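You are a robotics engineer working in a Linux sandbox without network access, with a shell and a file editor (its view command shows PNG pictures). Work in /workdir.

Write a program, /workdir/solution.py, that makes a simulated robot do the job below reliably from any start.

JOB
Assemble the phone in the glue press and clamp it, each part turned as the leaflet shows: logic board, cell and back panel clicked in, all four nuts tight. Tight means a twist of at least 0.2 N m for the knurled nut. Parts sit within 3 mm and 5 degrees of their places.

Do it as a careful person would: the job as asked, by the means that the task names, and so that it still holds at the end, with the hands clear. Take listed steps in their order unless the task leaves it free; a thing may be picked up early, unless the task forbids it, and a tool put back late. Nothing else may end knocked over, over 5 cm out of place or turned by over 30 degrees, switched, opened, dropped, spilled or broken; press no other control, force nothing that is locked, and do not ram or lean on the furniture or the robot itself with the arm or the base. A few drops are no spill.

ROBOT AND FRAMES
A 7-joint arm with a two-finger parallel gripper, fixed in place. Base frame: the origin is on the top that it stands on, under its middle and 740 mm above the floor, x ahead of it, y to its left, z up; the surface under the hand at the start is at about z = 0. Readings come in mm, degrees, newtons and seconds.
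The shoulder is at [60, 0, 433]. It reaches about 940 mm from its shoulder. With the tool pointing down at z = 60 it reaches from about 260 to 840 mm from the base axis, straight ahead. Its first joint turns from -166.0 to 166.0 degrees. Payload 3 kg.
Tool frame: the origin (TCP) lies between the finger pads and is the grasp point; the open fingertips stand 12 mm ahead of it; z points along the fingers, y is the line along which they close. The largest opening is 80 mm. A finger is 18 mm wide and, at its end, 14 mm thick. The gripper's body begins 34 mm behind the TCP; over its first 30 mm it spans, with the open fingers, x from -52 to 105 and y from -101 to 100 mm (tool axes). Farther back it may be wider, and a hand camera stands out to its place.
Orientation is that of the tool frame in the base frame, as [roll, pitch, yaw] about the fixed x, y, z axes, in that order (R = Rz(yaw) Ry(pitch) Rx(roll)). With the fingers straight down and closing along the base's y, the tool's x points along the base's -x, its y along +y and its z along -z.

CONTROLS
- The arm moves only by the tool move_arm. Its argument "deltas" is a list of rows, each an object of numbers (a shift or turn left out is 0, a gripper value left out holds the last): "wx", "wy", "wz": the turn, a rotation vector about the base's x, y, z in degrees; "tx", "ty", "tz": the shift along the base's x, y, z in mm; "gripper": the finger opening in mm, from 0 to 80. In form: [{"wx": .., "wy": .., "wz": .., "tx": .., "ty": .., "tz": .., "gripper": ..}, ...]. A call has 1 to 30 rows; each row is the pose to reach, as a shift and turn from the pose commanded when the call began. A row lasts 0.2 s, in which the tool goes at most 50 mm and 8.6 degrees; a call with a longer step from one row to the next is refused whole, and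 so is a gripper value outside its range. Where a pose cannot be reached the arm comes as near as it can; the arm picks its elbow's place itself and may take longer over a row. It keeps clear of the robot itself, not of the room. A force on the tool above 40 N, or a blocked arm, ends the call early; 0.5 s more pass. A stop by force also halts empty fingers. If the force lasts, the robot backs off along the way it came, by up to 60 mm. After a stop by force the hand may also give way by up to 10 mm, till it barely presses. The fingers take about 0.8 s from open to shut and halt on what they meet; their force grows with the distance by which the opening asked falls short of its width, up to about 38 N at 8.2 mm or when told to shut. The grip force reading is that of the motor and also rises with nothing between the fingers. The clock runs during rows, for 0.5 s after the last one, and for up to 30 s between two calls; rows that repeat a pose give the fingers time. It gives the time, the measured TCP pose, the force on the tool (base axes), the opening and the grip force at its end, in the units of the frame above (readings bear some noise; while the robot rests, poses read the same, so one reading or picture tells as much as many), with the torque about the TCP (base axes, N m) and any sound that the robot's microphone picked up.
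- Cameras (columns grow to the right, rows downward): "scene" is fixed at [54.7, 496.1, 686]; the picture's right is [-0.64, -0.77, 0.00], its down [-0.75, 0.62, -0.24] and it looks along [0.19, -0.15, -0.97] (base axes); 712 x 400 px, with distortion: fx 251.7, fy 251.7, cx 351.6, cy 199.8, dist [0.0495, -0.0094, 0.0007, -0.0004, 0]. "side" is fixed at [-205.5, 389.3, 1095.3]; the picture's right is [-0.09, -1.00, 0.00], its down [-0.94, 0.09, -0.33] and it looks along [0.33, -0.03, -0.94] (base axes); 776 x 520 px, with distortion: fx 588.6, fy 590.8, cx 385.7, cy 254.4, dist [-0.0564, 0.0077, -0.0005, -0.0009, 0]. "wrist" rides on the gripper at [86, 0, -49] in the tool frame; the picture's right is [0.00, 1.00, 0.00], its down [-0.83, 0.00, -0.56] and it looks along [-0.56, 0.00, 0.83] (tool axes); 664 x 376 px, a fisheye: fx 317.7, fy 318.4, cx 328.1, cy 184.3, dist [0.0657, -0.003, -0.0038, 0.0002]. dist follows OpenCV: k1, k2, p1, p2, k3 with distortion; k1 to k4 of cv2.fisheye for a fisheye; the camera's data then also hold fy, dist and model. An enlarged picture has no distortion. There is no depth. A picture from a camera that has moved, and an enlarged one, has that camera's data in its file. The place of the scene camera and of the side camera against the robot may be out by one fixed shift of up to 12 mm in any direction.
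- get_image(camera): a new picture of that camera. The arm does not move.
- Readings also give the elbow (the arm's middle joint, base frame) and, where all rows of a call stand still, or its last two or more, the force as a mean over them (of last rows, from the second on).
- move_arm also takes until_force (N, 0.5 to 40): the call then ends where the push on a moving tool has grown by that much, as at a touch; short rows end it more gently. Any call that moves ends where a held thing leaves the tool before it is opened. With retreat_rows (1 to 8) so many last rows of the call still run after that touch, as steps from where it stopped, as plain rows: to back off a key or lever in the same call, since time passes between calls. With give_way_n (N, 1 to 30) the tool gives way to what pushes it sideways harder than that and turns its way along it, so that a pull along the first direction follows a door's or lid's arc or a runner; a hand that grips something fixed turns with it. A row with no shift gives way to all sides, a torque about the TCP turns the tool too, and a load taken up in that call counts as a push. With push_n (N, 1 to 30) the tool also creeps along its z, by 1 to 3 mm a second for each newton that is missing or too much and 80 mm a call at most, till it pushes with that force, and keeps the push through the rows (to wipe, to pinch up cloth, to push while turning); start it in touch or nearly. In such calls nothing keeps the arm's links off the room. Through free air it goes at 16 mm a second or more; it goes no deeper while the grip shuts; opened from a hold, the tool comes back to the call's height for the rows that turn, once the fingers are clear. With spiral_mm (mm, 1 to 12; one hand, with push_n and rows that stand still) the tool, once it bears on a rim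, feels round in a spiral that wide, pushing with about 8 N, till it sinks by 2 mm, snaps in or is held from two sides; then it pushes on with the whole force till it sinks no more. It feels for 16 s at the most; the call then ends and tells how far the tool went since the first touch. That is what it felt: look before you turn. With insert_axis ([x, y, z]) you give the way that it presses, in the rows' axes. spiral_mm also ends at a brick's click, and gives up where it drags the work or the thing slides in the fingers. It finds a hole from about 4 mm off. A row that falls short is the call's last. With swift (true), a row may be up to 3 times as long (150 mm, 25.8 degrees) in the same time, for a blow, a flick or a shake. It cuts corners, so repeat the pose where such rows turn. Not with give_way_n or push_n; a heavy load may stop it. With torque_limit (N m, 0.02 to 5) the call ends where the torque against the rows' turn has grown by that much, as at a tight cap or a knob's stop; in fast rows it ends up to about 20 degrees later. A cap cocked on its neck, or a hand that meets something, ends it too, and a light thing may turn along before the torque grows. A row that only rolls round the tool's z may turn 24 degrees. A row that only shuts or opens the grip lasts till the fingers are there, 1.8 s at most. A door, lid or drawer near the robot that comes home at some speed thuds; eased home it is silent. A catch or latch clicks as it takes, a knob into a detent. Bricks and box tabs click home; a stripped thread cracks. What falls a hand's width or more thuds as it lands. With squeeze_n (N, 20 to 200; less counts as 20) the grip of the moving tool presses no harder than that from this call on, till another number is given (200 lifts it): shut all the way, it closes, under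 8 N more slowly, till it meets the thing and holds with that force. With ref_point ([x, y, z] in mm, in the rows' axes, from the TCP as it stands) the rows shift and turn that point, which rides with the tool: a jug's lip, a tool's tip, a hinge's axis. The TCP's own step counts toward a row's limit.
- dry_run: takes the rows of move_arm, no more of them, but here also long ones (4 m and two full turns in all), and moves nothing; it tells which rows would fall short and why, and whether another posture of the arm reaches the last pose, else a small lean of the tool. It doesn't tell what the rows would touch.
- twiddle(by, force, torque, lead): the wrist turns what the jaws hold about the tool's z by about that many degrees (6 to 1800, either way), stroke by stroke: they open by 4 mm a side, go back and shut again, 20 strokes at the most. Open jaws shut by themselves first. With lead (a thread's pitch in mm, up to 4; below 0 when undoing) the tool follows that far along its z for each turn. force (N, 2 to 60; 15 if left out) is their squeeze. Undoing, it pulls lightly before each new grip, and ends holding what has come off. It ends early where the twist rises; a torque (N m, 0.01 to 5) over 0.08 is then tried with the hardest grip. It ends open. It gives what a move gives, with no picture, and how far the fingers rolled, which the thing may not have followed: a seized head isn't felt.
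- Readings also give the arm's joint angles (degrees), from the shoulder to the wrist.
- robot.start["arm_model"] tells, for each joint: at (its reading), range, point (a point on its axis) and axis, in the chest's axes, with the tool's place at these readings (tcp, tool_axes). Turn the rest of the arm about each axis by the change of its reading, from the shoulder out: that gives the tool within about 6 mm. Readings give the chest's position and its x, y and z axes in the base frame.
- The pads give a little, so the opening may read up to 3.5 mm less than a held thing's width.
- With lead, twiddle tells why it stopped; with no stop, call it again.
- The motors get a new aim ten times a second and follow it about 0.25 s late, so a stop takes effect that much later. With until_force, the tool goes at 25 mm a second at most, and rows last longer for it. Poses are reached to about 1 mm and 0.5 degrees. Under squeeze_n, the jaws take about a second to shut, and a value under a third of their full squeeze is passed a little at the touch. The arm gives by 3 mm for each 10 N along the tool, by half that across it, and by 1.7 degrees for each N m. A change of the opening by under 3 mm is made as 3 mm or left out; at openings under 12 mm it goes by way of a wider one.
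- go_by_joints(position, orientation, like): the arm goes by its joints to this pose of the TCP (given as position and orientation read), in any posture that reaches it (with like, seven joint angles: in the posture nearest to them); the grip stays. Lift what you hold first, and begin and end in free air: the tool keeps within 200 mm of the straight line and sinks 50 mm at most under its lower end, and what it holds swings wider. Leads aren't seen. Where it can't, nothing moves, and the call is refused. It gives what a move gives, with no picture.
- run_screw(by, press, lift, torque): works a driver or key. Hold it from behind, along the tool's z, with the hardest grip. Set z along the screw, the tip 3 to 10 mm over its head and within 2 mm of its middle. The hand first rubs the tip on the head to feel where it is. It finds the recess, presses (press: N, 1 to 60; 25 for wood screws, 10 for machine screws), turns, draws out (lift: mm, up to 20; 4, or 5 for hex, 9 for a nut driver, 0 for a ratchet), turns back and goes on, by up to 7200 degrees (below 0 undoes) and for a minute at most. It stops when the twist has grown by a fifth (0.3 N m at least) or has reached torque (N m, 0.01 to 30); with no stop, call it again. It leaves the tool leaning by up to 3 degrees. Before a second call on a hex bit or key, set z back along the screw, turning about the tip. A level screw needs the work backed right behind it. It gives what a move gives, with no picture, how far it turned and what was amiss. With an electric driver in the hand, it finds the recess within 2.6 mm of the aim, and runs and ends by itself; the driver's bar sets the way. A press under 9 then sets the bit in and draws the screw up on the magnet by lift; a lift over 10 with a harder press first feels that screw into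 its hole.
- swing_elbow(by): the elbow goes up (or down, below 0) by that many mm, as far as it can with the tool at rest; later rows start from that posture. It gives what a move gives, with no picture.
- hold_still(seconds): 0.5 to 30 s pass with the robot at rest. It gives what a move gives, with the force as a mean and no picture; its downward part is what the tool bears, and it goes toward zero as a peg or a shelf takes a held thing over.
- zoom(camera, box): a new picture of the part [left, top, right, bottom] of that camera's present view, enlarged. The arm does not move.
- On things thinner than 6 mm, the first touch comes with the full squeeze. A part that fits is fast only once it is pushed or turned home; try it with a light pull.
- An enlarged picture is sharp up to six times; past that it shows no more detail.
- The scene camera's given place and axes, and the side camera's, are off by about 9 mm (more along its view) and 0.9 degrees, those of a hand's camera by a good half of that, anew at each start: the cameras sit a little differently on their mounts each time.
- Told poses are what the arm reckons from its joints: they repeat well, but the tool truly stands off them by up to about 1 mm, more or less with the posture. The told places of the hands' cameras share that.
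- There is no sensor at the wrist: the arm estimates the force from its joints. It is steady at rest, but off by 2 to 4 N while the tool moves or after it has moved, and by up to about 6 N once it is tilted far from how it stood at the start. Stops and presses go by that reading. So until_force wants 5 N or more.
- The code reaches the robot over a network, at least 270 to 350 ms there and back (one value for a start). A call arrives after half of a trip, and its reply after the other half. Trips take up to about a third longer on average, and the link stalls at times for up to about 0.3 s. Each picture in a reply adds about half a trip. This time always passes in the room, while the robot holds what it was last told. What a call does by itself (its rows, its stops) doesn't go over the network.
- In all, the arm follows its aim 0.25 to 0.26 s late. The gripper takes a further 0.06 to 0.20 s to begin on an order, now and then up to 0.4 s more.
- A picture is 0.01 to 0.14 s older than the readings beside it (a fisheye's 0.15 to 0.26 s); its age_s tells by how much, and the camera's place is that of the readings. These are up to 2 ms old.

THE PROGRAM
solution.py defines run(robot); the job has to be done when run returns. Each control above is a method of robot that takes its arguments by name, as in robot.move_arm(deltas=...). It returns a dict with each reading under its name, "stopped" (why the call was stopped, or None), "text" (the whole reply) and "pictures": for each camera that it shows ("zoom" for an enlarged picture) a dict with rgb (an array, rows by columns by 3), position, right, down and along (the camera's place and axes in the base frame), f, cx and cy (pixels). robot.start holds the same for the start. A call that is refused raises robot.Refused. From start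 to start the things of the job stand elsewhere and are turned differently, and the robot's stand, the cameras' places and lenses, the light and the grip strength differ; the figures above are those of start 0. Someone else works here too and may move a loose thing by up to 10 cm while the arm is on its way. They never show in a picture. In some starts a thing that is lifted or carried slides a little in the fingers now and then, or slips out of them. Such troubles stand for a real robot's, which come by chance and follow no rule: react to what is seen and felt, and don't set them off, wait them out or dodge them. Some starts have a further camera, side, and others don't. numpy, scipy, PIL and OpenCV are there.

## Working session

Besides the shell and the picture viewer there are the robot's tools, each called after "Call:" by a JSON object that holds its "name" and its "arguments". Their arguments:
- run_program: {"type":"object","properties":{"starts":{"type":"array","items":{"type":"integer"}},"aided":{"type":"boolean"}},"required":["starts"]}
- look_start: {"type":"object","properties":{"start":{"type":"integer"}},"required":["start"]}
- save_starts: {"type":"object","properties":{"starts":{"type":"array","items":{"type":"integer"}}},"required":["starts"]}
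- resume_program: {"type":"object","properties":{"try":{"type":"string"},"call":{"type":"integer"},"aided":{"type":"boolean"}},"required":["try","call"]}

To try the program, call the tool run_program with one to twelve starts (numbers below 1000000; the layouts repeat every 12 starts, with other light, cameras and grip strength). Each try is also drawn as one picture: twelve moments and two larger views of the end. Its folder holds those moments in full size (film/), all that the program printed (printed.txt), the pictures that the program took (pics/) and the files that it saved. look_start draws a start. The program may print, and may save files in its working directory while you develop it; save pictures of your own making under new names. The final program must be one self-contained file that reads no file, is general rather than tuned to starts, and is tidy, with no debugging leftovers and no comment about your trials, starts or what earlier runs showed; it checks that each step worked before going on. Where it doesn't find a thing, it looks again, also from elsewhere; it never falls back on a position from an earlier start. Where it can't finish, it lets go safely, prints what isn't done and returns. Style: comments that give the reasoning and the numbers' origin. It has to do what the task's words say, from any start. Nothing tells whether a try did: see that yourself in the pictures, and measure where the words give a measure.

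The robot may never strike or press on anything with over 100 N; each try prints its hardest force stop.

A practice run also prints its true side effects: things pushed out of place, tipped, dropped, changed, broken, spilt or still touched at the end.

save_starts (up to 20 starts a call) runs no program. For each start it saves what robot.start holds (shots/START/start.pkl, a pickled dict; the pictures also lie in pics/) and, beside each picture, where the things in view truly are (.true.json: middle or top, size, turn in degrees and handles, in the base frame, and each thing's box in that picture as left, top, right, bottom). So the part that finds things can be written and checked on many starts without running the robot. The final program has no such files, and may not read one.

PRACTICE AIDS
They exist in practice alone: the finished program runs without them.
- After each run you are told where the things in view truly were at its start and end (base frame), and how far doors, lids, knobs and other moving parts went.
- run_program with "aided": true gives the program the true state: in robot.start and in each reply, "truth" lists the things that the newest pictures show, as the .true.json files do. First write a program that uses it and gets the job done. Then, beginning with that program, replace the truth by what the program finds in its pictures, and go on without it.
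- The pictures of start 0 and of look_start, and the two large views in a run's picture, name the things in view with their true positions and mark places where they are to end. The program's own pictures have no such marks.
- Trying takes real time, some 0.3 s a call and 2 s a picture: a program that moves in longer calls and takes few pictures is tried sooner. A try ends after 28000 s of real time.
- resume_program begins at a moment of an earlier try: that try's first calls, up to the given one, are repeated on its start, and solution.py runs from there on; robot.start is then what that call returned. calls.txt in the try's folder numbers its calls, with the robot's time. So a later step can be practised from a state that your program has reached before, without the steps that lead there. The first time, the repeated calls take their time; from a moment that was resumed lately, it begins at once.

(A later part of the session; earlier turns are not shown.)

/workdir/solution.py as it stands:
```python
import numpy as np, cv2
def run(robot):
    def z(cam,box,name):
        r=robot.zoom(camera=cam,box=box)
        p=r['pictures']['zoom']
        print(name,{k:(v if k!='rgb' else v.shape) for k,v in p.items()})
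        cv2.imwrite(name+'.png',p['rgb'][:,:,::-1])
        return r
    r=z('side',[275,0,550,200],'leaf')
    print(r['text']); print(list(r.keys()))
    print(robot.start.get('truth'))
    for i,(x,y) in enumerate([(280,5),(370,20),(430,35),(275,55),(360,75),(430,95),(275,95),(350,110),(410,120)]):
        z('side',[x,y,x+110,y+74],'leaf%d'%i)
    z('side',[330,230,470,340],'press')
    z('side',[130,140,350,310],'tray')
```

View /workdir/v/a.png

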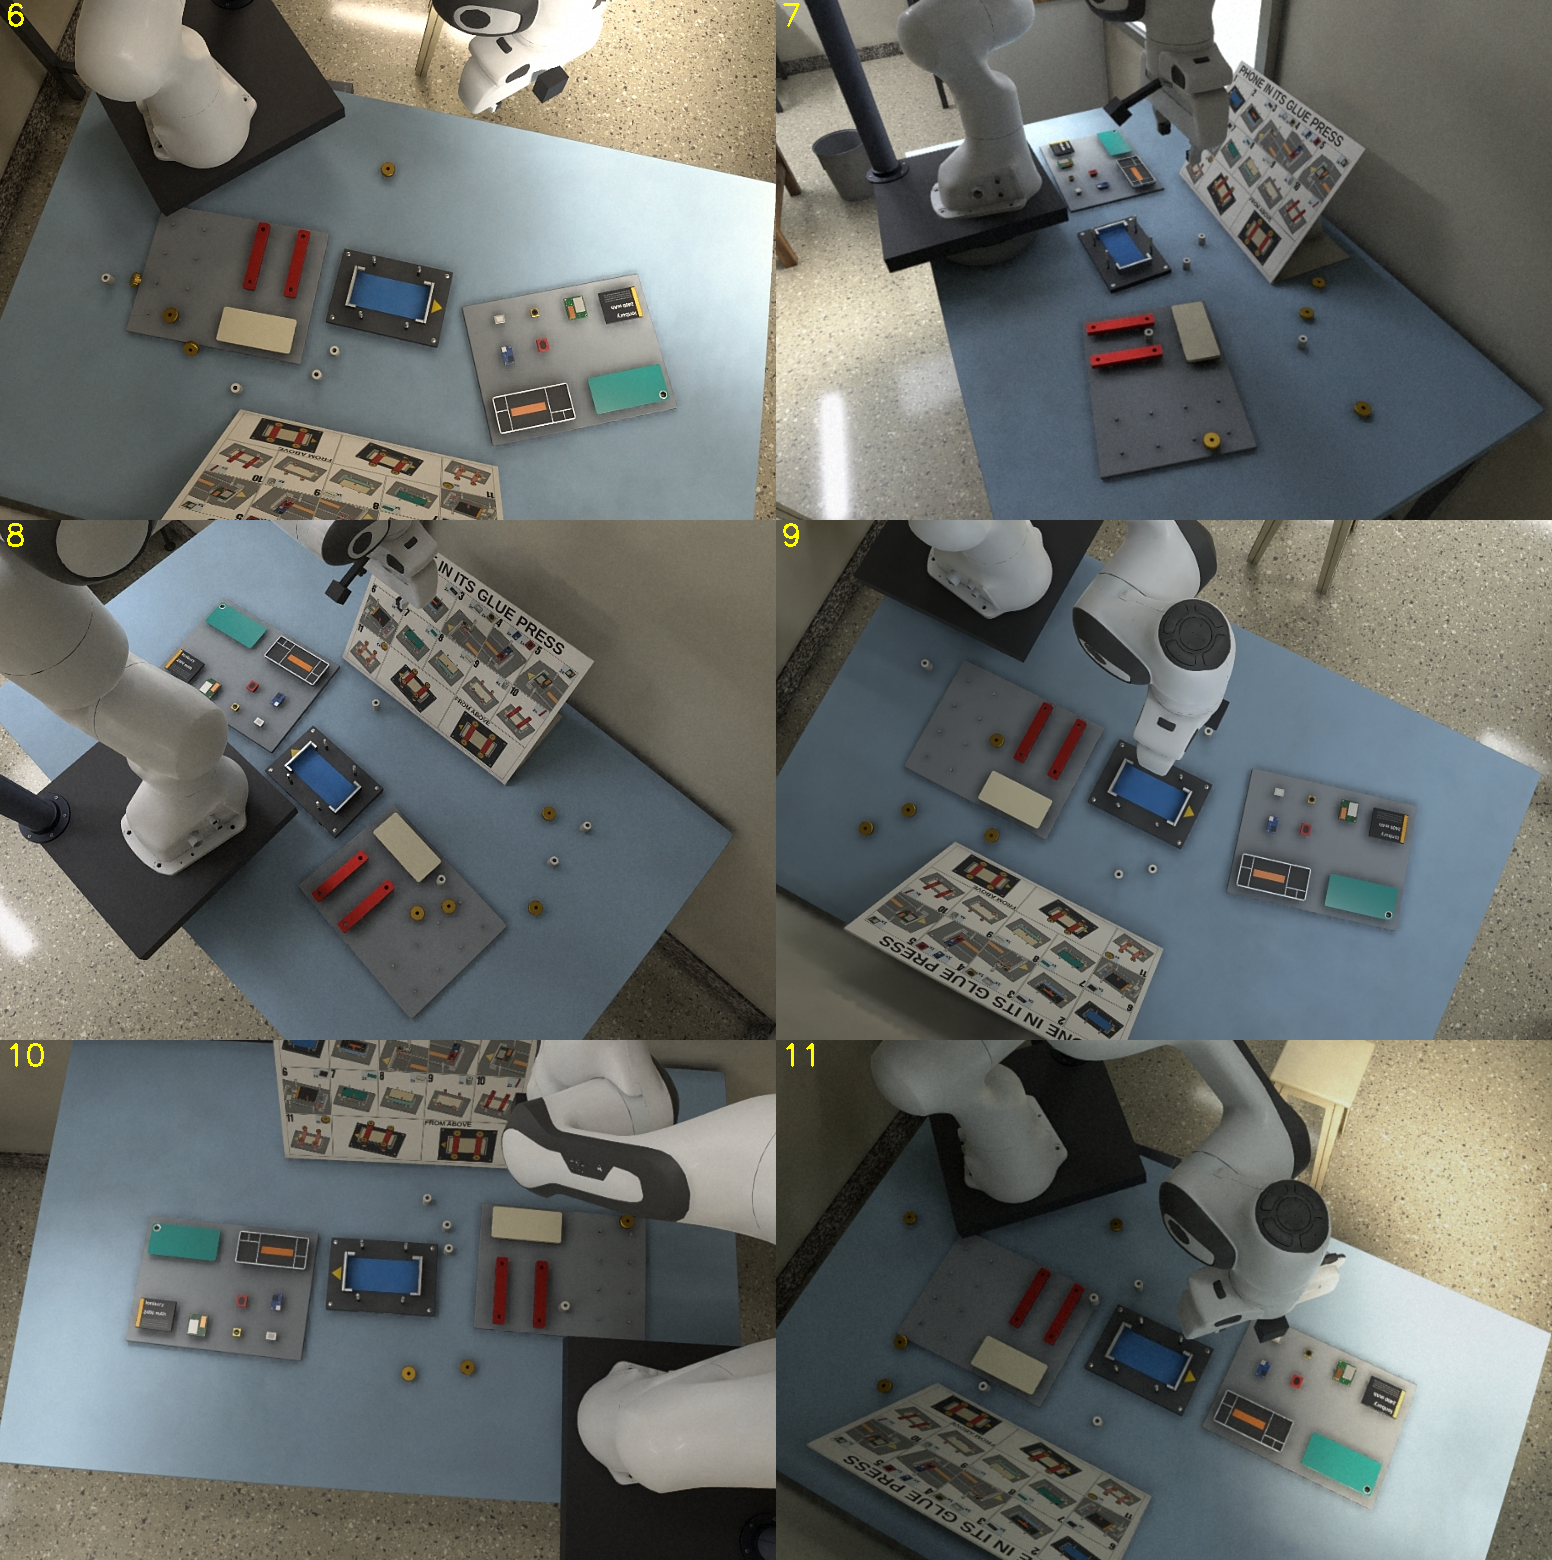

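```bash
mkdir -p /workdir/dev; cd /workdir; cat > dev/xlib.py <<'E'
import numpy as np, cv2, pickle, time
from scipy.spatial.transform import Rotation as Rot
np.set_printoptions(precision=2,suppress=True,linewidth=150)
def Rz(a): return Rot.from_euler('z',a,degrees=True).as_matrix()
def Ry(a): return Rot.from_euler('y',a,degrees=True).as_matrix()
def Rx(a): return Rot.from_euler('x',a,degrees=True).as_matrix()
def down(yaw,pitch=0):
    # tool x (camera side) points along yaw
    return Rz(yaw)@np.diag([1.,-1,-1])@Ry(pitch)
class A:
    def __init__(s,robot):
        s.r=robot; s.take(robot.start); s.cp=s.p.copy(); s.cR=s.R.copy(); s.n=0; s.log=[]
    def take(s,r):
        s.last=r
        if 'position' in r:
            s.p=np.array(r['position'],float); s.R=Rot.from_euler('xyz',r['orientation'],degrees=True).as_matrix(); s.q=np.array(r['joint angles'])
    def go(s,p,R=None,g=None,step=45,hold=0,**kw):
        p=np.array(p,float); R=s.cR if R is None else R
        while True:
            d=p-s.cp; w=Rot.from_matrix(R@s.cR.T).as_rotvec(degrees=True)
            n=max(1,int(np.ceil(max(np.linalg.norm(d)/step,np.linalg.norm(w)/8))))
            m=min(n,28)
            rows=[dict(zip(('tx','ty','tz','wx','wy','wz'),map(float,np.r_[d,w]*k/n))) for k in range(1,m+1)]
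            if g is not None:
                for r in rows: r['gripper']=g
            rows+=[rows[-1]]*hold
            r=s.r.move_arm(deltas=rows,**kw); s.take(r)
            s.cp=s.cp+d*m/n; s.cR=Rot.from_rotvec(w*m/n,degrees=True).as_matrix()@s.cR
            if r['stopped']:
                print('STOP',r['stopped']); s.cp=s.p.copy(); s.cR=s.R.copy(); return r
            if m==n: return r
    def err(s): return s.p-s.cp, Rot.from_matrix(s.R@s.cR.T).as_rotvec(degrees=True)
    def shot(s,name,box=None,cam='wrist'):
        r=s.r.get_image(camera=cam) if box is None else s.r.zoom(camera=cam,box=[int(b) for b in box])
        p=dict(r['pictures'][cam if box is None else 'zoom']); p['tp']=s.p.copy(); p['tR']=s.R.copy(); p['truth']=r.get('truth'); p['q']=s.q
        cv2.imwrite(name+'.png',p['rgb'][:,:,::-1]); pickle.dump(p,open(name+'.pkl','wb')); return p
    def view(s,target,yaw,dist,pitch=0):
        R=down(yaw,pitch); c=np.array([86,0,-49.])+dist*np.array([-.5622,0,.827])
        return s.go(np.array(target)-R@c,R)
    def zshot(s,name,z=2,c=(328,184)):
        return s.shot(name,[c[0]-332/z,c[1]-188/z,c[0]+332/z,c[1]+188/z])
E
cat > dev/x1.py <<'E'
def run(robot):
    a=A(robot)
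    T={t['name']:t for t in robot.start['truth']}
    t0=time.time()
    r=a.go(a.p+[0,0,60]); print(r['text']); print(r.keys(),time.time()-t0,a.err())
    P=np.array([478,135,20.])
    a.go([420,60,330],down(180))
    for i,(yaw,d,pitch) in enumerate([(225,230,0),(135,230,0),(315,230,0),(225,230,30),(135,230,-25),(225,230,-25)]):
        if i==2: a.view(P,225,230)
        if i==4: a.view(P,225,230)
        r=a.view(P,yaw,d,pitch); print(a.err(),a.q,r['time'],time.time()-t0)
        a.shot('press%d'%i); a.zshot('pressz%d'%i,2); print(time.time()-t0)
    a.view(P,225,260)
    for n in ['knurled nut','phone chassis','rear camera','buzzer motor','ringer speaker','port board','logic board','clamp bar','pressure plate']:
        for j,(yaw,pitch) in enumerate([(225,0),(225,-30)]):
            if n in('clamp bar','pressure plate'): yaw=135
            r=a.view(T[n]['centre'],yaw,200,pitch); print(n,a.err(),a.q)
            a.zshot(n.split()[-1]+n[0]+str(j),2.5 if max(T[n]['size'])>100 else 5)
E
cat dev/xlib.py dev/x1.py > solution.py
```

```text
(no output)
```

Call:
{"name": "run_program", "arguments": {"starts": [1], "aided": true}}

```text
start 1: the program ran to its end; ended at 80 s after 59 calls; force stops 0; side effects: none; picture: runs/004_start1/film.png
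truly, at the start (base frame, mm): phone chassis middle [682.0, 224.0, 20.0], turned -138.0 degrees; rear camera middle [611.0, 363.0, 18.0], turned -138.0 degrees; buzzer motor middle [567.0, 323.0, 18.0], turned -138.0 degrees; ringer speaker middle [648.0, 322.0, 18.0], turned -138.0 degrees; port board middle [607.0, 278.0, 18.0], turned -138.0 degrees; pressure plate middle [383.0, -114.0, 21.0], turned -135.0 degrees; clamp bar middle [324.0, 2.0, 21.0], turned -135.0 degrees; clamp bar middle [274.0, -48.0, 21.0], turned -135.0 degrees; stop sleeve middle [308.0, -391.0, 12.0], turned -63.0 degrees; stop sleeve middle [324.0, -354.0, 12.0], turned 73.0 degrees; stop sleeve middle [225.0, -216.0, 20.0], turned 83.0 degrees; stop sleeve middle [509.0, -56.0, 12.0], turned 39.0 degrees; logic board middle [667.0, 406.0, 18.0], turned -138.0 degrees; pouch cell middle [729.0, 448.0, 18.0], turned -138.0 degrees; back panel middle [801.0, 331.0, 17.0], turned -138.0 degrees; knurled nut middle [374.0, 216.0, 7.0], turned 47.0 degrees
truly, at the end (base frame, mm): phone chassis middle [682.0, 224.0, 20.0], turned -138.0 degrees; rear camera middle [611.0, 363.0, 18.0], turned -138.0 degrees; buzzer motor middle [567.0, 323.0, 18.0], turned -138.0 degrees; ringer speaker middle [648.0, 322.0, 18.0], turned -138.0 degrees; port board middle [607.0, 278.0, 18.0], turned -138.0 degrees; pressure plate middle [383.0, -114.0, 21.0], turned -135.0 degrees; clamp bar middle [324.0, 2.0, 21.0], turned -135.0 degrees; clamp bar middle [274.0, -48.0, 21.0], turned -135.0 degrees; stop sleeve middle [308.0, -391.0, 12.0], turned -63.0 degrees; stop sleeve middle [324.0, -354.0, 12.0], turned 73.0 degrees; stop sleeve middle [225.0, -216.0, 20.0], turned 83.0 degrees; stop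 sleeve middle [509.0, -56.0, 12.0], turned 39.0 degrees; logic board middle [667.0, 406.0, 18.0], turned -138.0 degrees; pouch cell middle [729.0, 448.0, 18.0], turned -138.0 degrees; back panel middle [801.0, 331.0, 17.0], turned -138.0 degrees; knurled nut middle [374.0, 216.0, 7.0], turned 47.0 degrees
y([-0.18, -0.18, -0.05])) [  4.4  29.4  19.1 121.  -22.7  61.9  -5.1] 21.2 15.052955627441406
17.530179977416992
(array([0.05, 0.45, 0.22]), array([ 0.06, -0.06, -0.06])) [ 92.   32.  -49.5 153.8 -13.8   5.1 105.9] 27.0 19.110508918762207
21.50461196899414
(array([-0.45, -0.25,  0.62]), array([ 0.13, -0.01,  0.14])) [ 106.1   71.2  -69.   162.3  130.1   72.7 -110.2] 32.9 23.01365852355957
25.646966457366943
knurled nut (array([-0.3, -0.2,  0.1]), array([-0.07,  0.07, -0.2 ])) [129.2  72.9 -70.5 152.8  99.3  66.  -67.5]
knurled nut (array([-0.06, -0.06, -0.29]), array([ 0.02, -0.26, -0.2 ])) [135.8  69.2 -52.3 167.1 157.7  59.4 -94.9]
phone chassis (array([-0.5,  1. , -0.3]), array([-0.  ,  0.14,  0.1 ])) [ 77.4  83.  -74.   99.8  85.6  73.2 -65.8]
phone chassis (array([-0.46,  0.44,  0.01]), array([-0.13,  0.01,  0.05])) [ 81.8  75.6 -65.  121.9 124.5  61.5 -98.8]
rear camera (array([ 0.2, -0.2, -0.4]), array([-0.28, -0.  ,  0.1 ])) [ 90.6  79.4 -71.  100.5  82.2  69.6 -51.7]
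rear camera (array([0.14, 0.44, 0.01]), array([0.19, 0.05, 0.2 ])) [ 99.7  74.2 -62.5 123.  126.7  50.8 -85.9]
buzzer motor (array([-0., -0.,  0.]), array([-0.07,  0.07, -0.3 ])) [ 96.8  74.1 -69.6 113.6  82.4  65.4 -57. ]
buzzer motor (array([-0.26,  0.54,  0.11]), array([ 0.01, -0.13,  0.05])) [103.7  69.5 -61.8 133.2 130.6  51.2 -93.1]
ringer speaker (array([-0.1,  0.6,  0.3]), array([-0.35,  0.07, -0.4 ])) [ 83.6  78.3 -69.7  97.8  80.   68.7 -54.7]
ringer speaker (array([-0.26,  0.14, -0.19]), array([-0.,  0.,  0.])) [ 90.4  71.3 -61.  120.5 124.   50.9 -91.9]
port board (array([ 0.1, -0.7,  0. ]), array([ 0.14, -0.14, -0.3 ])) [ 88.7  73.  -68.4 111.2  81.   64.2 -61.9]
port board (array([ 0.24,  0.34, -0.49]), array([ 0.15, -0.27,  0.15])) [  92.4   66.6  -60.6  130.4  127.6   52.3 -100.6]
logic board (array([0.2, 0.1, 0. ]), array([-0.42,  0.14, -0.3 ])) [ 78.5  79.3 -66.7  81.7  74.7  69.1 -42.8]
logic board (array([-0.16,  0.74,  0.21]), array([ 0.28, -0.28,  0.  ])) [ 88.4  71.2 -57.2 108.4 118.   42.6 -82.2]
clamp bar (array([-0.2,  0.5,  0.2]), array([ 0.28,  0.  , -0.  ])) [ 72.2  14.6 -50.7 173.8 105.9  12.  -38.8]
clamp bar (array([ 29.34, -28.94,  21.51]), array([16.05, 15.91,  0.03])) [ 54.9  17.3 -34.4 167.3 148.7   5.5 -81.8]
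pressure plate (array([ 28.8, -28.5,  22.5]), array([16.16, 16.22,  0.2 ])) [ 20.5  17.5 -40.2 147.7  29.8  44.6  -1.8]
pressure plate (array([ 28.64, -28.44,  22.01]), array([15.95, 15.73,  0.26])) [ 50.7  25.3 -42.7 158.9 103.7  11.  -47.1]
```

```bash
cd /workdir; cat runs/004*/printed.txt; ls runs/004*
```

```text
time: 1.1
position: [469.4, -269.0, 349.8]
orientation: [-180.0, 0.0, -179.9]
ft_force: [1.0, -0.4, -0.4]
wrist_torque: [-0.1, 0.09, -0.38]
finger_gap: 80.0
grasp_force: 0.1
joint angles: [-32.5, -3.7, -0.8, 135.9, -0.1, 47.8, -33.3]
elbow: [111.1, -34.0, 753.9]
joints allow a turn about the tool's z of: [150.0, -170.0]
chest position: [-0.0, -0.1, 433.1]
chest axes: [[1.0, 0.0, 0.0], [0.0, 1.0, 0.0], [0.0, 0.0, 1.0]]
dict_keys(['stopped', 'text', 'time', 'position', 'orientation', 'ft_force', 'wrist_torque', 'finger_gap', 'grasp_force', 'joint angles', 'elbow', "joints allow a turn about the tool's z of", 'chest position', 'chest axes', 'truth', 'pictures']) 0.524970293045044 (array([-0.5,  0.1, -0.4]), array([0., 0., 0.]))
(array([-0.48, -0.08, -0.41]), array([-0.28,  0.  , -0.2 ])) [ -7.6  13.3  18.6 154.4 -19.1  13.9 -15.7] 5.5 1.8841676712036133
5.227112531661987
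(array([ 0.12,  0.08, -0.61]), array([-0.14,  0.14, -0.3 ])) [ 19.5  14.3   3.1 151.2  -3.4  14.8  71. ] 9.7 6.314422607421875
8.63467025756836
(array([ 0.08,  0.02, -0.11]), array([-0.14,  0.14,  0.  ])) [-27.4  23.1  34.9 142.  -35.7  22.8 -96.2] 17.1 11.506234884262085
13.989091634750366
(array([-0.41, -0.21,  0.06]), array([-0.18, -0.18, -0.05])) [  4.4  29.4  19.1 121.  -22.7  61.9  -5.1] 21.2 15.052955627441406
17.530179977416992
(array([0.05, 0.45, 0.22]), array([ 0.06, -0.06, -0.06])) [ 92.   32.  -49.5 153.8 -13.8   5.1 105.9] 27.0 19.110508918762207
21.50461196899414
(array([-0.45, -0.25,  0.62]), array([ 0.13, -0.01,  0.14])) [ 106.1   71.2  -69.   162.3  130.1   72.7 -110.2] 32.9 23.01365852355957
25.646966457366943
knurled nut (array([-0.3, -0.2,  0.1]), array([-0.07,  0.07, -0.2 ])) [129.2  72.9 -70.5 152.8  99.3  66.  -67.5]
knurled nut (array([-0.06, -0.06, -0.29]), array([ 0.02, -0.26, -0.2 ])) [135.8  69.2 -52.3 167.1 157.7  59.4 -94.9]
phone chassis (array([-0.5,  1. , -0.3]), array([-0.  ,  0.14,  0.1 ])) [ 77.4  83.  -74.   99.8  85.6  73.2 -65.8]
phone chassis (array([-0.46,  0.44,  0.01]), array([-0.13,  0.01,  0.05])) [ 81.8  75.6 -65.  121.9 124.5  61.5 -98.8]
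rear camera (array([ 0.2, -0.2, -0.4]), array([-0.28, -0.  ,  0.1 ])) [ 90.6  79.4 -71.  100.5  82.2  69.6 -51.7]
rear camera (array([0.14, 0.44, 0.01]), array([0.19, 0.05, 0.2 ])) [ 99.7  74.2 -62.5 123.  126.7  50.8 -85.9]
buzzer motor (array([-0., -0.,  0.]), array([-0.07,  0.07, -0.3 ])) [ 96.8  74.1 -69.6 113.6  82.4  65.4 -57. ]
buzzer motor (array([-0.26,  0.54,  0.11]), array([ 0.01, -0.13,  0.05])) [103.7  69.5 -61.8 133.2 130.6  51.2 -93.1]
ringer speaker (array([-0.1,  0.6,  0.3]), array([-0.35,  0.07, -0.4 ])) [ 83.6  78.3 -69.7  97.8  80.   68.7 -54.7]
ringer speaker (array([-0.26,  0.14, -0.19]), array([-0.,  0.,  0.])) [ 90.4  71.3 -61.  120.5 124.   50.9 -91.9]
port board (array([ 0.1, -0.7,  0. ]), array([ 0.14, -0.14, -0.3 ])) [ 88.7  73.  -68.4 111.2  81.   64.2 -61.9]
port board (array([ 0.24,  0.34, -0.49]), array([ 0.15, -0.27,  0.15])) [  92.4   66.6  -60.6  130.4  127.6   52.3 -100.6]
logic board (array([0.2, 0.1, 0. ]), array([-0.42,  0.14, -0.3 ])) [ 78.5  79.3 -66.7  81.7  74.7  69.1 -42.8]
logic board (array([-0.16,  0.74,  0.21]), array([ 0.28, -0.28,  0.  ])) [ 88.4  71.2 -57.2 108.4 118.   42.6 -82.2]
clamp bar (array([-0.2,  0.5,  0.2]), array([ 0.28,  0.  , -0.  ])) [ 72.2  14.6 -50.7 173.8 105.9  12.  -38.8]
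clamp bar (array([ 29.34, -28.94,  21.51]), array([16.05, 15.91,  0.03])) [ 54.9  17.3 -34.4 167.3 148.7   5.5 -81.8]
pressure plate (array([ 28.8, -28.5,  22.5]), array([16.16, 16.22,  0.2 ])) [ 20.5  17.5 -40.2 147.7  29.8  44.6  -1.8]
pressure plate (array([ 28.64, -28.44,  22.01]), array([15.95, 15.73,  0.26])) [ 50.7  25.3 -42.7 158.9 103.7  11.  -47.1]
barc0.pkl
barc0.png
barc1.pkl
barc1.png
boardl0.pkl
boardl0.png
boardl1.pkl
boardl1.png
boardp0.pkl
boardp0.png
boardp1.pkl
boardp1.png
calls.txt
camerar0.pkl
camerar0.png
camerar1.pkl
camerar1.png
chassisp0.pkl
chassisp0.png
chassisp1.pkl
chassisp1.png
film
film.png
motorb0.pkl
motorb0.png
motorb1.pkl
motorb1.png
nutk0.pkl
nutk0.png
nutk1.pkl
nutk1.png
pics
platep0.pkl
platep0.png
platep1.pkl
platep1.png
press0.pkl
press0.png
press1.pkl
press1.png
press2.pkl
press2.png
press3.pkl
press3.png
press4.pkl
press4.png
press5.pkl
press5.png
pressz0.pkl
pressz0.png
pressz1.pkl
pressz1.png
pressz2.pkl
pressz2.png
pressz3.pkl
pressz3.png
pressz4.pkl
pressz4.png
pressz5.pkl
pressz5.png
printed.txt
solution.py
speakerr0.pkl
speakerr0.png
speakerr1.pkl
speakerr1.png
```

```bash
cd /workdir; cat > dev/mont.py <<'E'
import sys,cv2,numpy as np
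def mont(L,cols,out,w=None,labels=None):
    L=[cv2.imread(i) if isinstance(i,str) else i for i in L]
    if w: L=[cv2.resize(i,(w,int(i.shape[0]*w/i.shape[1])),interpolation=cv2.INTER_AREA if w<i.shape[1] else cv2.INTER_CUBIC) for i in L]
    H=max(i.shape[0] for i in L); W=max(i.shape[1] for i in L)
    rows=(len(L)+cols-1)//cols; M=np.zeros((rows*H,cols*W,3),np.uint8)
    for k,i in enumerate(L):
        if i.ndim==2: i=cv2.cvtColor(i,cv2.COLOR_GRAY2BGR)
        y,x=k//cols*H,k%cols*W; M[y:y+i.shape[0],x:x+i.shape[1]]=i
        if labels: cv2.putText(M,str(labels[k]),(x+3,y+14),0,.45,(0,255,255),1)
    cv2.imwrite(out,M)
if __name__=='__main__':
    mont(sys.argv[3:],int(sys.argv[1]),'/workdir/v/a.png',int(sys.argv[2]) or None,[s.split('/')[-1][:-4] for s in sys.argv[3:]])
E
cd runs/004*; python3 ../../dev/mont.py 2 0 pressz[0-5].png press0.png press4.png
```

```text
(no output)
```

View /workdir/v/a.png

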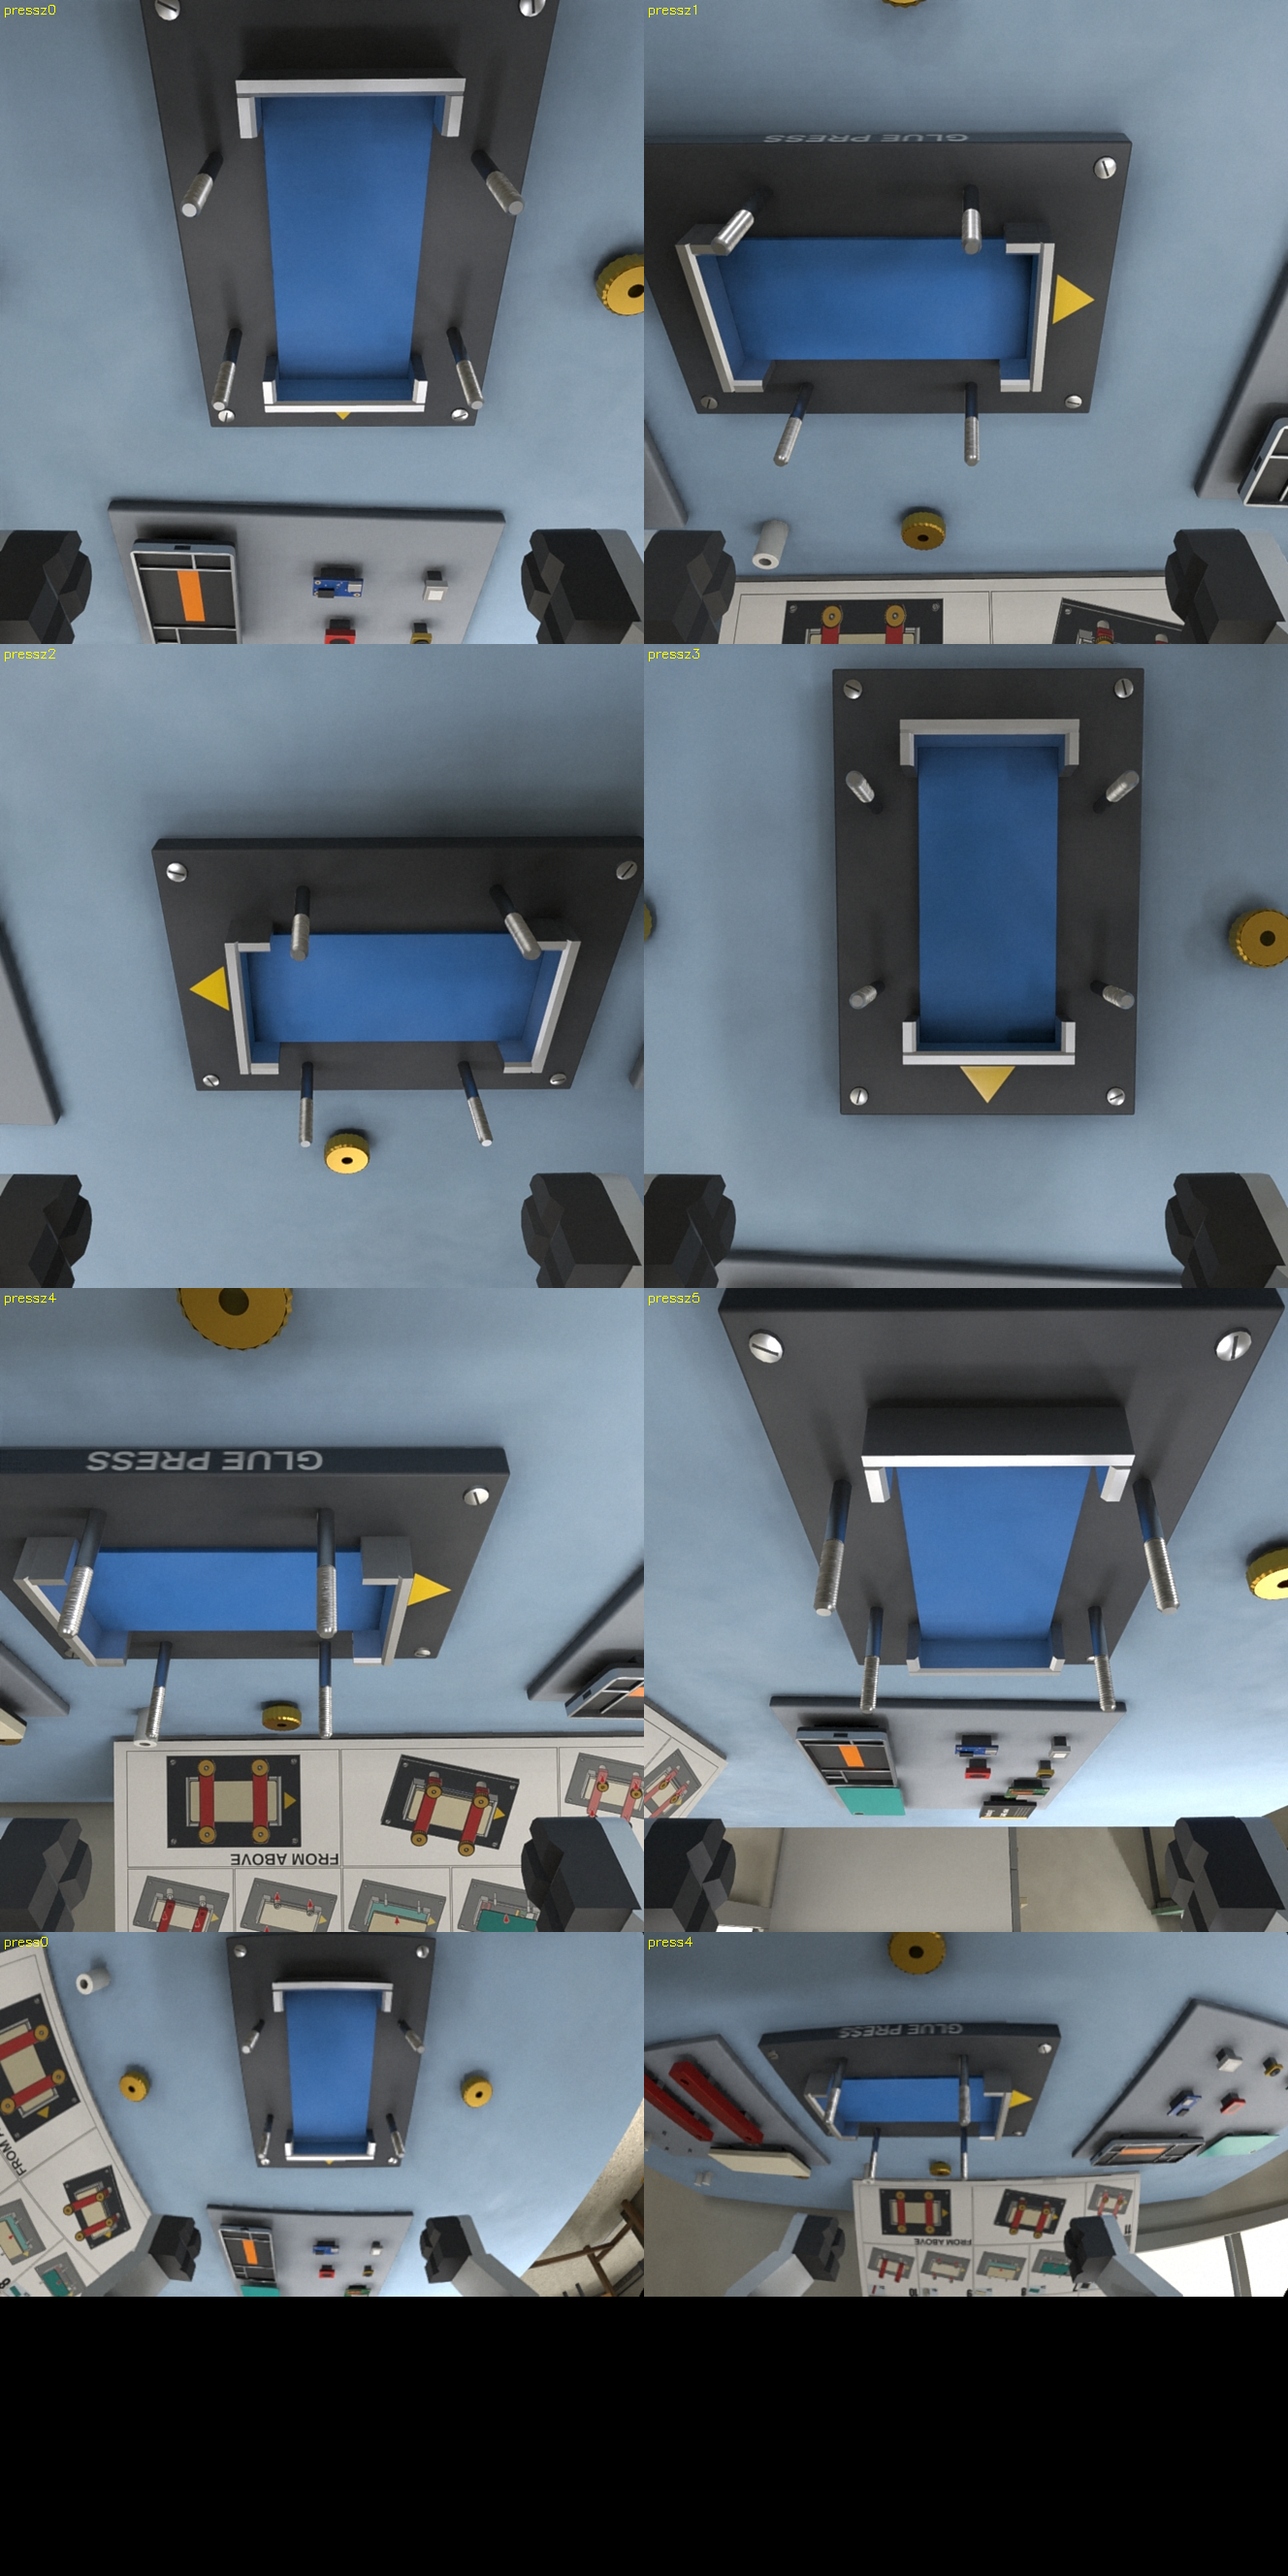

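```bash
cd /workdir/runs/004*; python3 ../../dev/mont.py 4 400 nutk0.png nutk1.png chassisp0.png chassisp1.png camerar0.png camerar1.png motorb0.png motorb1.png speakerr0.png speakerr1.png boardp0.png boardp1.png boardl0.png boardl1.png barc0.png platep1.png
python3 -c "
import pickle
for n in ['pressz0','chassisp0','nutk0']:
    p=pickle.load(open(n+'.pkl','rb')); print({k:v for k,v in p.items() if k not in('rgb','truth')})
"
```

```text
{'position': array([386.1,  43.3, 209.6]), 'right': array([-0.7037,  0.7105, -0.0034]), 'down': array([0.5863, 0.5833, 0.5621]), 'along': array([ 0.4014,  0.3936, -0.827 ]), 'f': 573.0, 'cx': 332.1, 'cy': 332.5, 'age_s': 0.19, 'tp': array([446.9, 104.3, 160.8]), 'tR': array([[-7.09566414e-01, -7.04638563e-01, -1.72166036e-05],
       [-7.04629917e-01,  7.09557828e-01, -4.93648151e-03],
       [ 3.49065142e-03, -3.49063015e-03, -9.99987815e-01]]), 'q': array([ -7.6,  13.3,  18.6, 154.4, -19.1,  13.9, -15.7])}
{'position': array([602.5, 145.3, 184.7]), 'right': array([-7.080e-01,  7.062e-01,  6.000e-04]), 'down': array([0.5841, 0.5851, 0.5626]), 'along': array([ 0.3969,  0.3987, -0.8268]), 'f': 746.1, 'cx': 333.5, 'cy': 333.9, 'age_s': 0.174, 'tp': array([662.8, 206.3, 136.1]), 'tR': array([[-7.05870496e-01, -7.08336609e-01, -2.46826141e-03],
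       [-7.08338759e-01,  7.05872653e-01, -4.30605352e-06],
       [ 1.74532837e-03,  1.74532571e-03, -9.99996954e-01]]), 'q': array([ 77.4,  83. , -74. ,  99.8,  85.6,  73.2, -65.8])}
{'position': array([294.4, 136.1, 172.2]), 'right': array([-0.7059,  0.7083,  0.0008]), 'down': array([0.5863, 0.5837, 0.5617]), 'along': array([ 0.3973,  0.397 , -0.8274]), 'f': 1562.8, 'cx': 335.0, 'cy': 336.1, 'age_s': 0.174, 'tp': array([355. , 197.1, 123.5]), 'tR': array([[-7.09569656e-01, -7.04634210e-01, -1.23843393e-03],
       [-7.04633137e-01,  7.09570737e-01, -1.22981807e-03],
       [ 1.74532837e-03, -1.22406425e-16, -9.99998477e-01]]), 'q': array([129.2,  72.9, -70.5, 152.8,  99.3,  66. , -67.5])}
```

View /workdir/v/a.png

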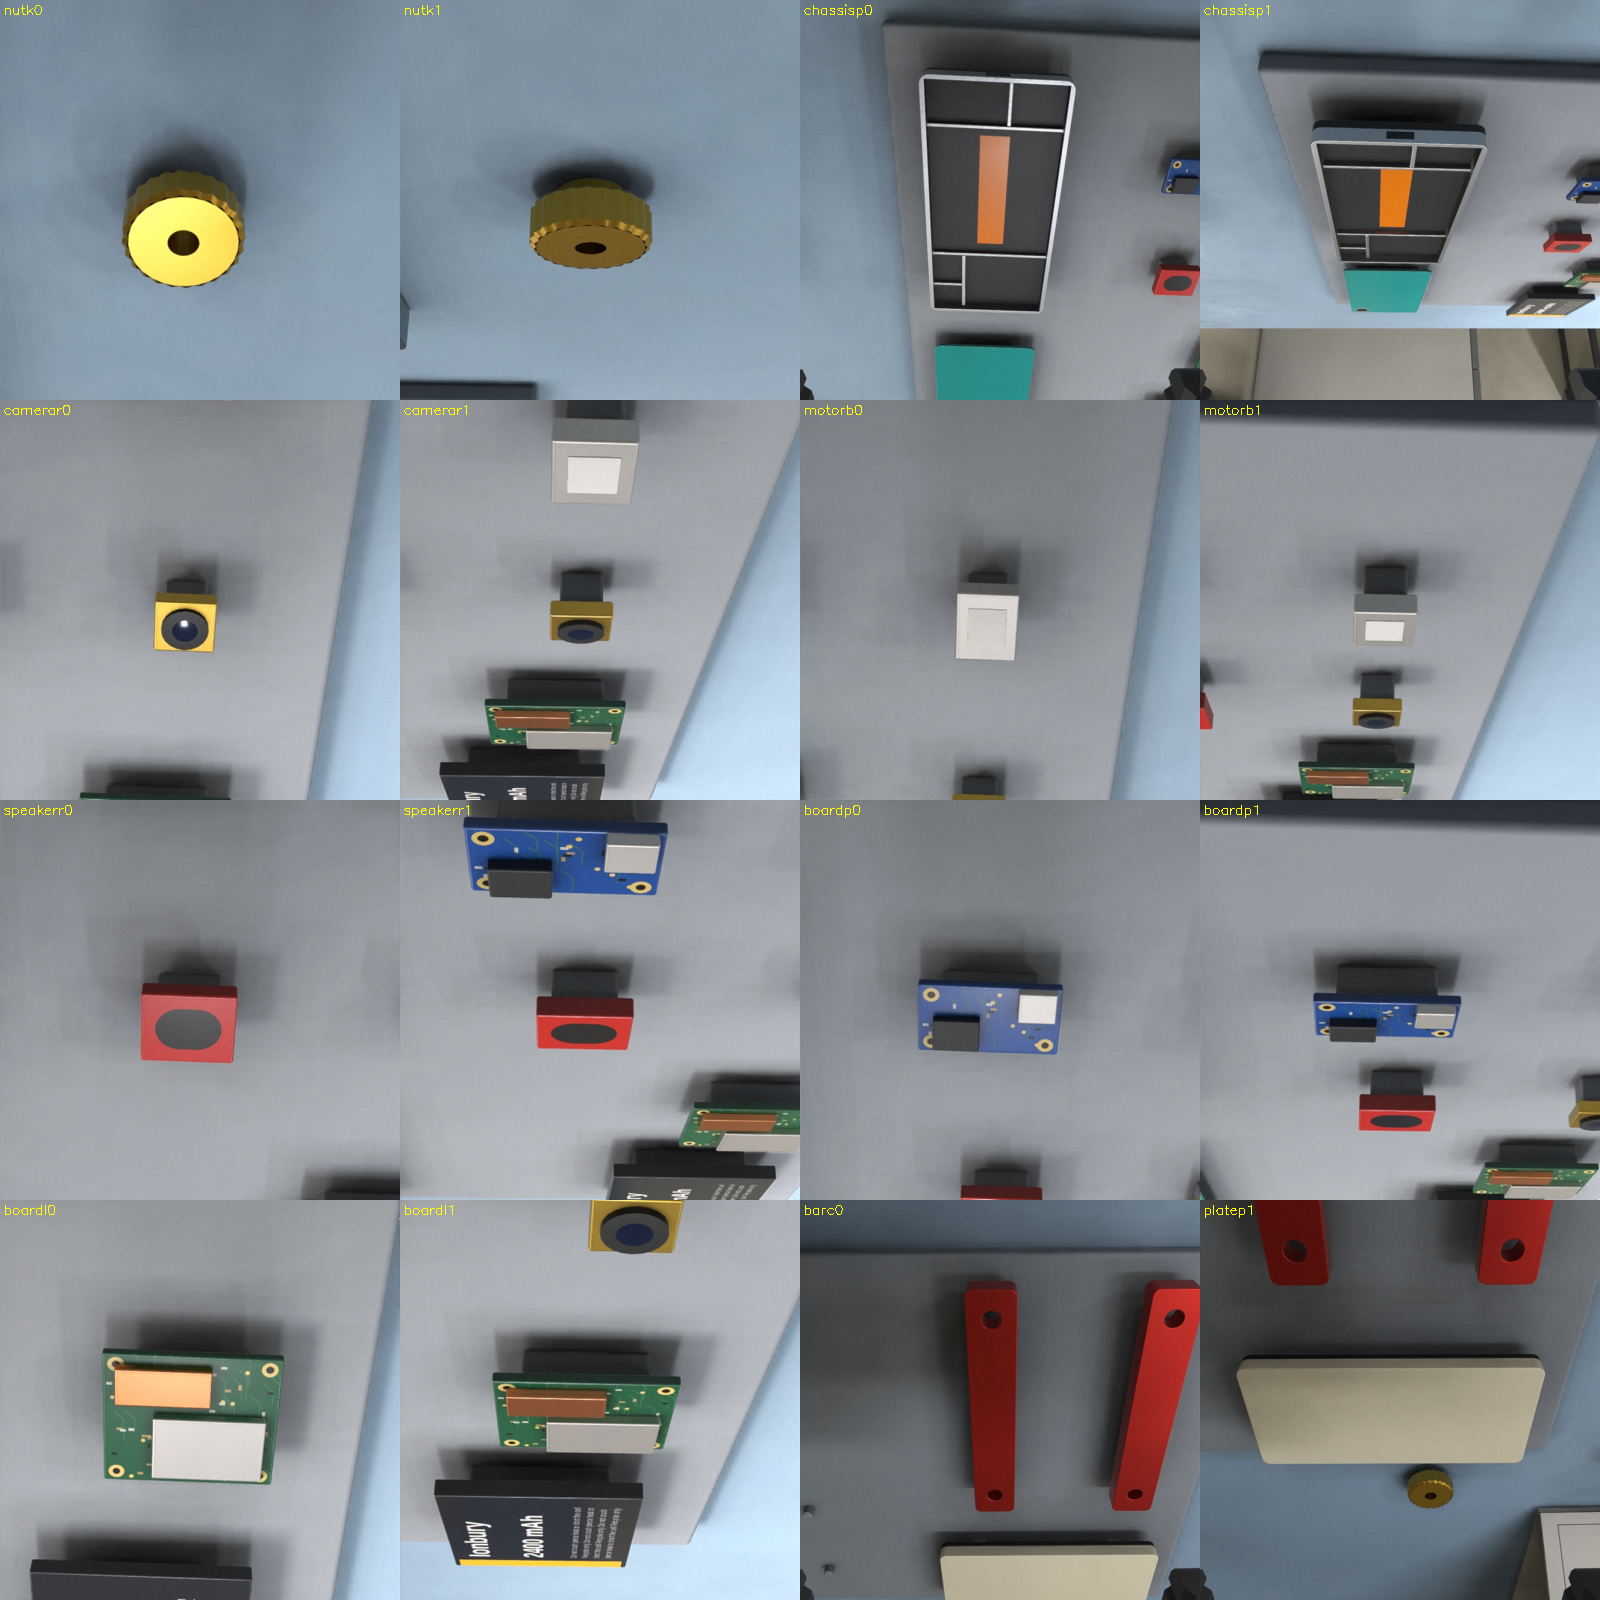

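```bash
cd /workdir; cat > dev/m1.py <<'E'
import numpy as np,pickle,glob
from scipy.optimize import least_squares
from scipy.spatial.transform import Rotation as Rot
np.set_printoptions(precision=2,suppress=True,linewidth=150)
D='runs/004_start1/'
V=[pickle.load(open(D+f'pressz{i}.pkl','rb')) for i in range(6)]
# nominal mount
M=[];Q=[]
for f in glob.glob(D+'*.pkl'):
    p=pickle.load(open(f,'rb')); M.append(p['tR'].T@(p['position']-p['tp'])); Q.append(p['tR'].T@np.c_[p['right'],p['down'],p['along']])
print(np.mean(M,0),np.std(M,0)); print(np.round(np.mean(Q,0),4).tolist(),np.std(Q,0).max())
k=1328/1288
O=[(0,0),(644,0),(0,644),(644,644),(0,1288),(644,1288)]
# names: s/t + sign x + sign y
obs={0:{'s++':(167,7),'s+-':(531,5),'s-+':(226,415),'s--':(459,414),'t++':(189,210),'t+-':(515,206),'t-+':(219,406),'t--':(477,405),'b-+':(210.5,426),'b--':(475,425.5),'w++':(236,80),'w+-':(465,78),'w-+':(264,412),'w--':(424,411),'g++':(239,138),'g+-':(461,136),'g-+':(263,381),'g--':(427,380),'a':(343,420)},
1:{'s--':(1104,167),'s-+':(1073,401),'s++':(709,402),'t+-':(718,247),'t--':(971,248),'t++':(779,460),'t-+':(971,460),'b--':(1132,142),'b-+':(1089,412),'b++':(698,413),'a':(1094,299),'w--':(1054,243),'w-+':(1041,391),'w+-':(676,244),'w++':(725,392),'g--':(1006,244),'g-+':(1001,391),'g++':(763,391)},
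2:{'s-+':(177,872),'s++':(626,870),'s--':(211,1080),'s+-':(558,1079),'t-+':(299,955),'t++':(533,953),'t--':(305,1141),'t+-':(487,1141),'b-+':(151,850),'b--':(197,1090),'b+-':(570,1088),'a':(190,989),'w-+':(225,943),'w++':(580,941),'w--':(242,1074),'w+-':(542,1073),'g-+':(271,943),'g--':(279,1073),'g+-':(504,1072)},
3:{'s++':(852,689),'s+-':(1123,688),'s-+':(858,1096),'s--':(1116,1096),'t++':(855,779),'t+-':(1130,778),'t-+':(856,1001),'t--':(1126,1001),'b++':(833,670),'b+-':(1144,669),'b-+':(841,1114),'b--':(1134,1114),'a':(988,1103),'w++':(900,720),'w+-':(1079,719),'w-+':(903,1064),'w--':(1074,1064),'g++':(900,765),'g+-':(1079,764),'g-+':(903,1022),'g--':(1075,1022)},
5:{'s++':(766,1347),'s+-':(1233,1344),'t++':(823,1611),'t+-':(1171,1608),'t-+':(867,1707),'t--':(1109,1707),'w++':(862,1456),'w+-':(1135,1455),'g++':(871,1502),'g+-':(1120,1501)}}
names='stbwga'
def res(x):
    dR=Rot.from_rotvec(x[:3],degrees=True).as_matrix(); r=[]
    Rp=Rot.from_euler('z',x[8],degrees=True).as_matrix()
    for i,o in obs.items():
        v=V[i]; C=np.c_[v['right'],v['down'],v['along']]; pos=v['position']+C@x[3:6]; C=C@dR
        for n,uv in o.items():
            g=x[9+3*names.index(n[0]):][:3].copy()
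            if n!='a': g*=[1 if n[1]=='+' else -1,1 if n[2]=='+' else -1,1]
            c=C.T@(Rp@g+[x[6],x[7],0]-pos)
            r+=list(v['f']*c[:2]/c[2]+[v['cx'],v['cy']]-(np.array(uv)-O[i])*k)
    return np.array(r)
x0=np.r_[np.zeros(6),478,135,-135,85,52,12,40,48,60,95,60,10,68,34,30,50,34,30,-85,0,10]
s=least_squares(res,x0,loss='soft_l1'); print(s.x[:9],np.std(s.fun)); print(dict(zip(names,s.x[9:].reshape(-1,3))))
E
python3 dev/m1.py
```

```text
[ 85.95  -0.45 -48.43] [0.4  0.4  0.26]
[[0.0006, -0.8262, -0.5635], [1.0, 0.0004, 0.0005], [-0.0002, -0.5635, 0.8261]] 0.0019299795407579775
[   0.04   -0.16    0.03    3.76   -4.83  -31.12  442.77  117.06 -134.81] 0.8123902529673948
{'s': array([96.81, 63.08, 11.23]), 't': array([42.96, 53.03, 61.64]), 'b': array([106.56,  72.74,   9.56]), 'w': array([75.97, 38.93, 30.59]), 'g': array([56.82, 38.97, 30.61]), 'a': array([-100.47,   -0.26,   10.95])}
```

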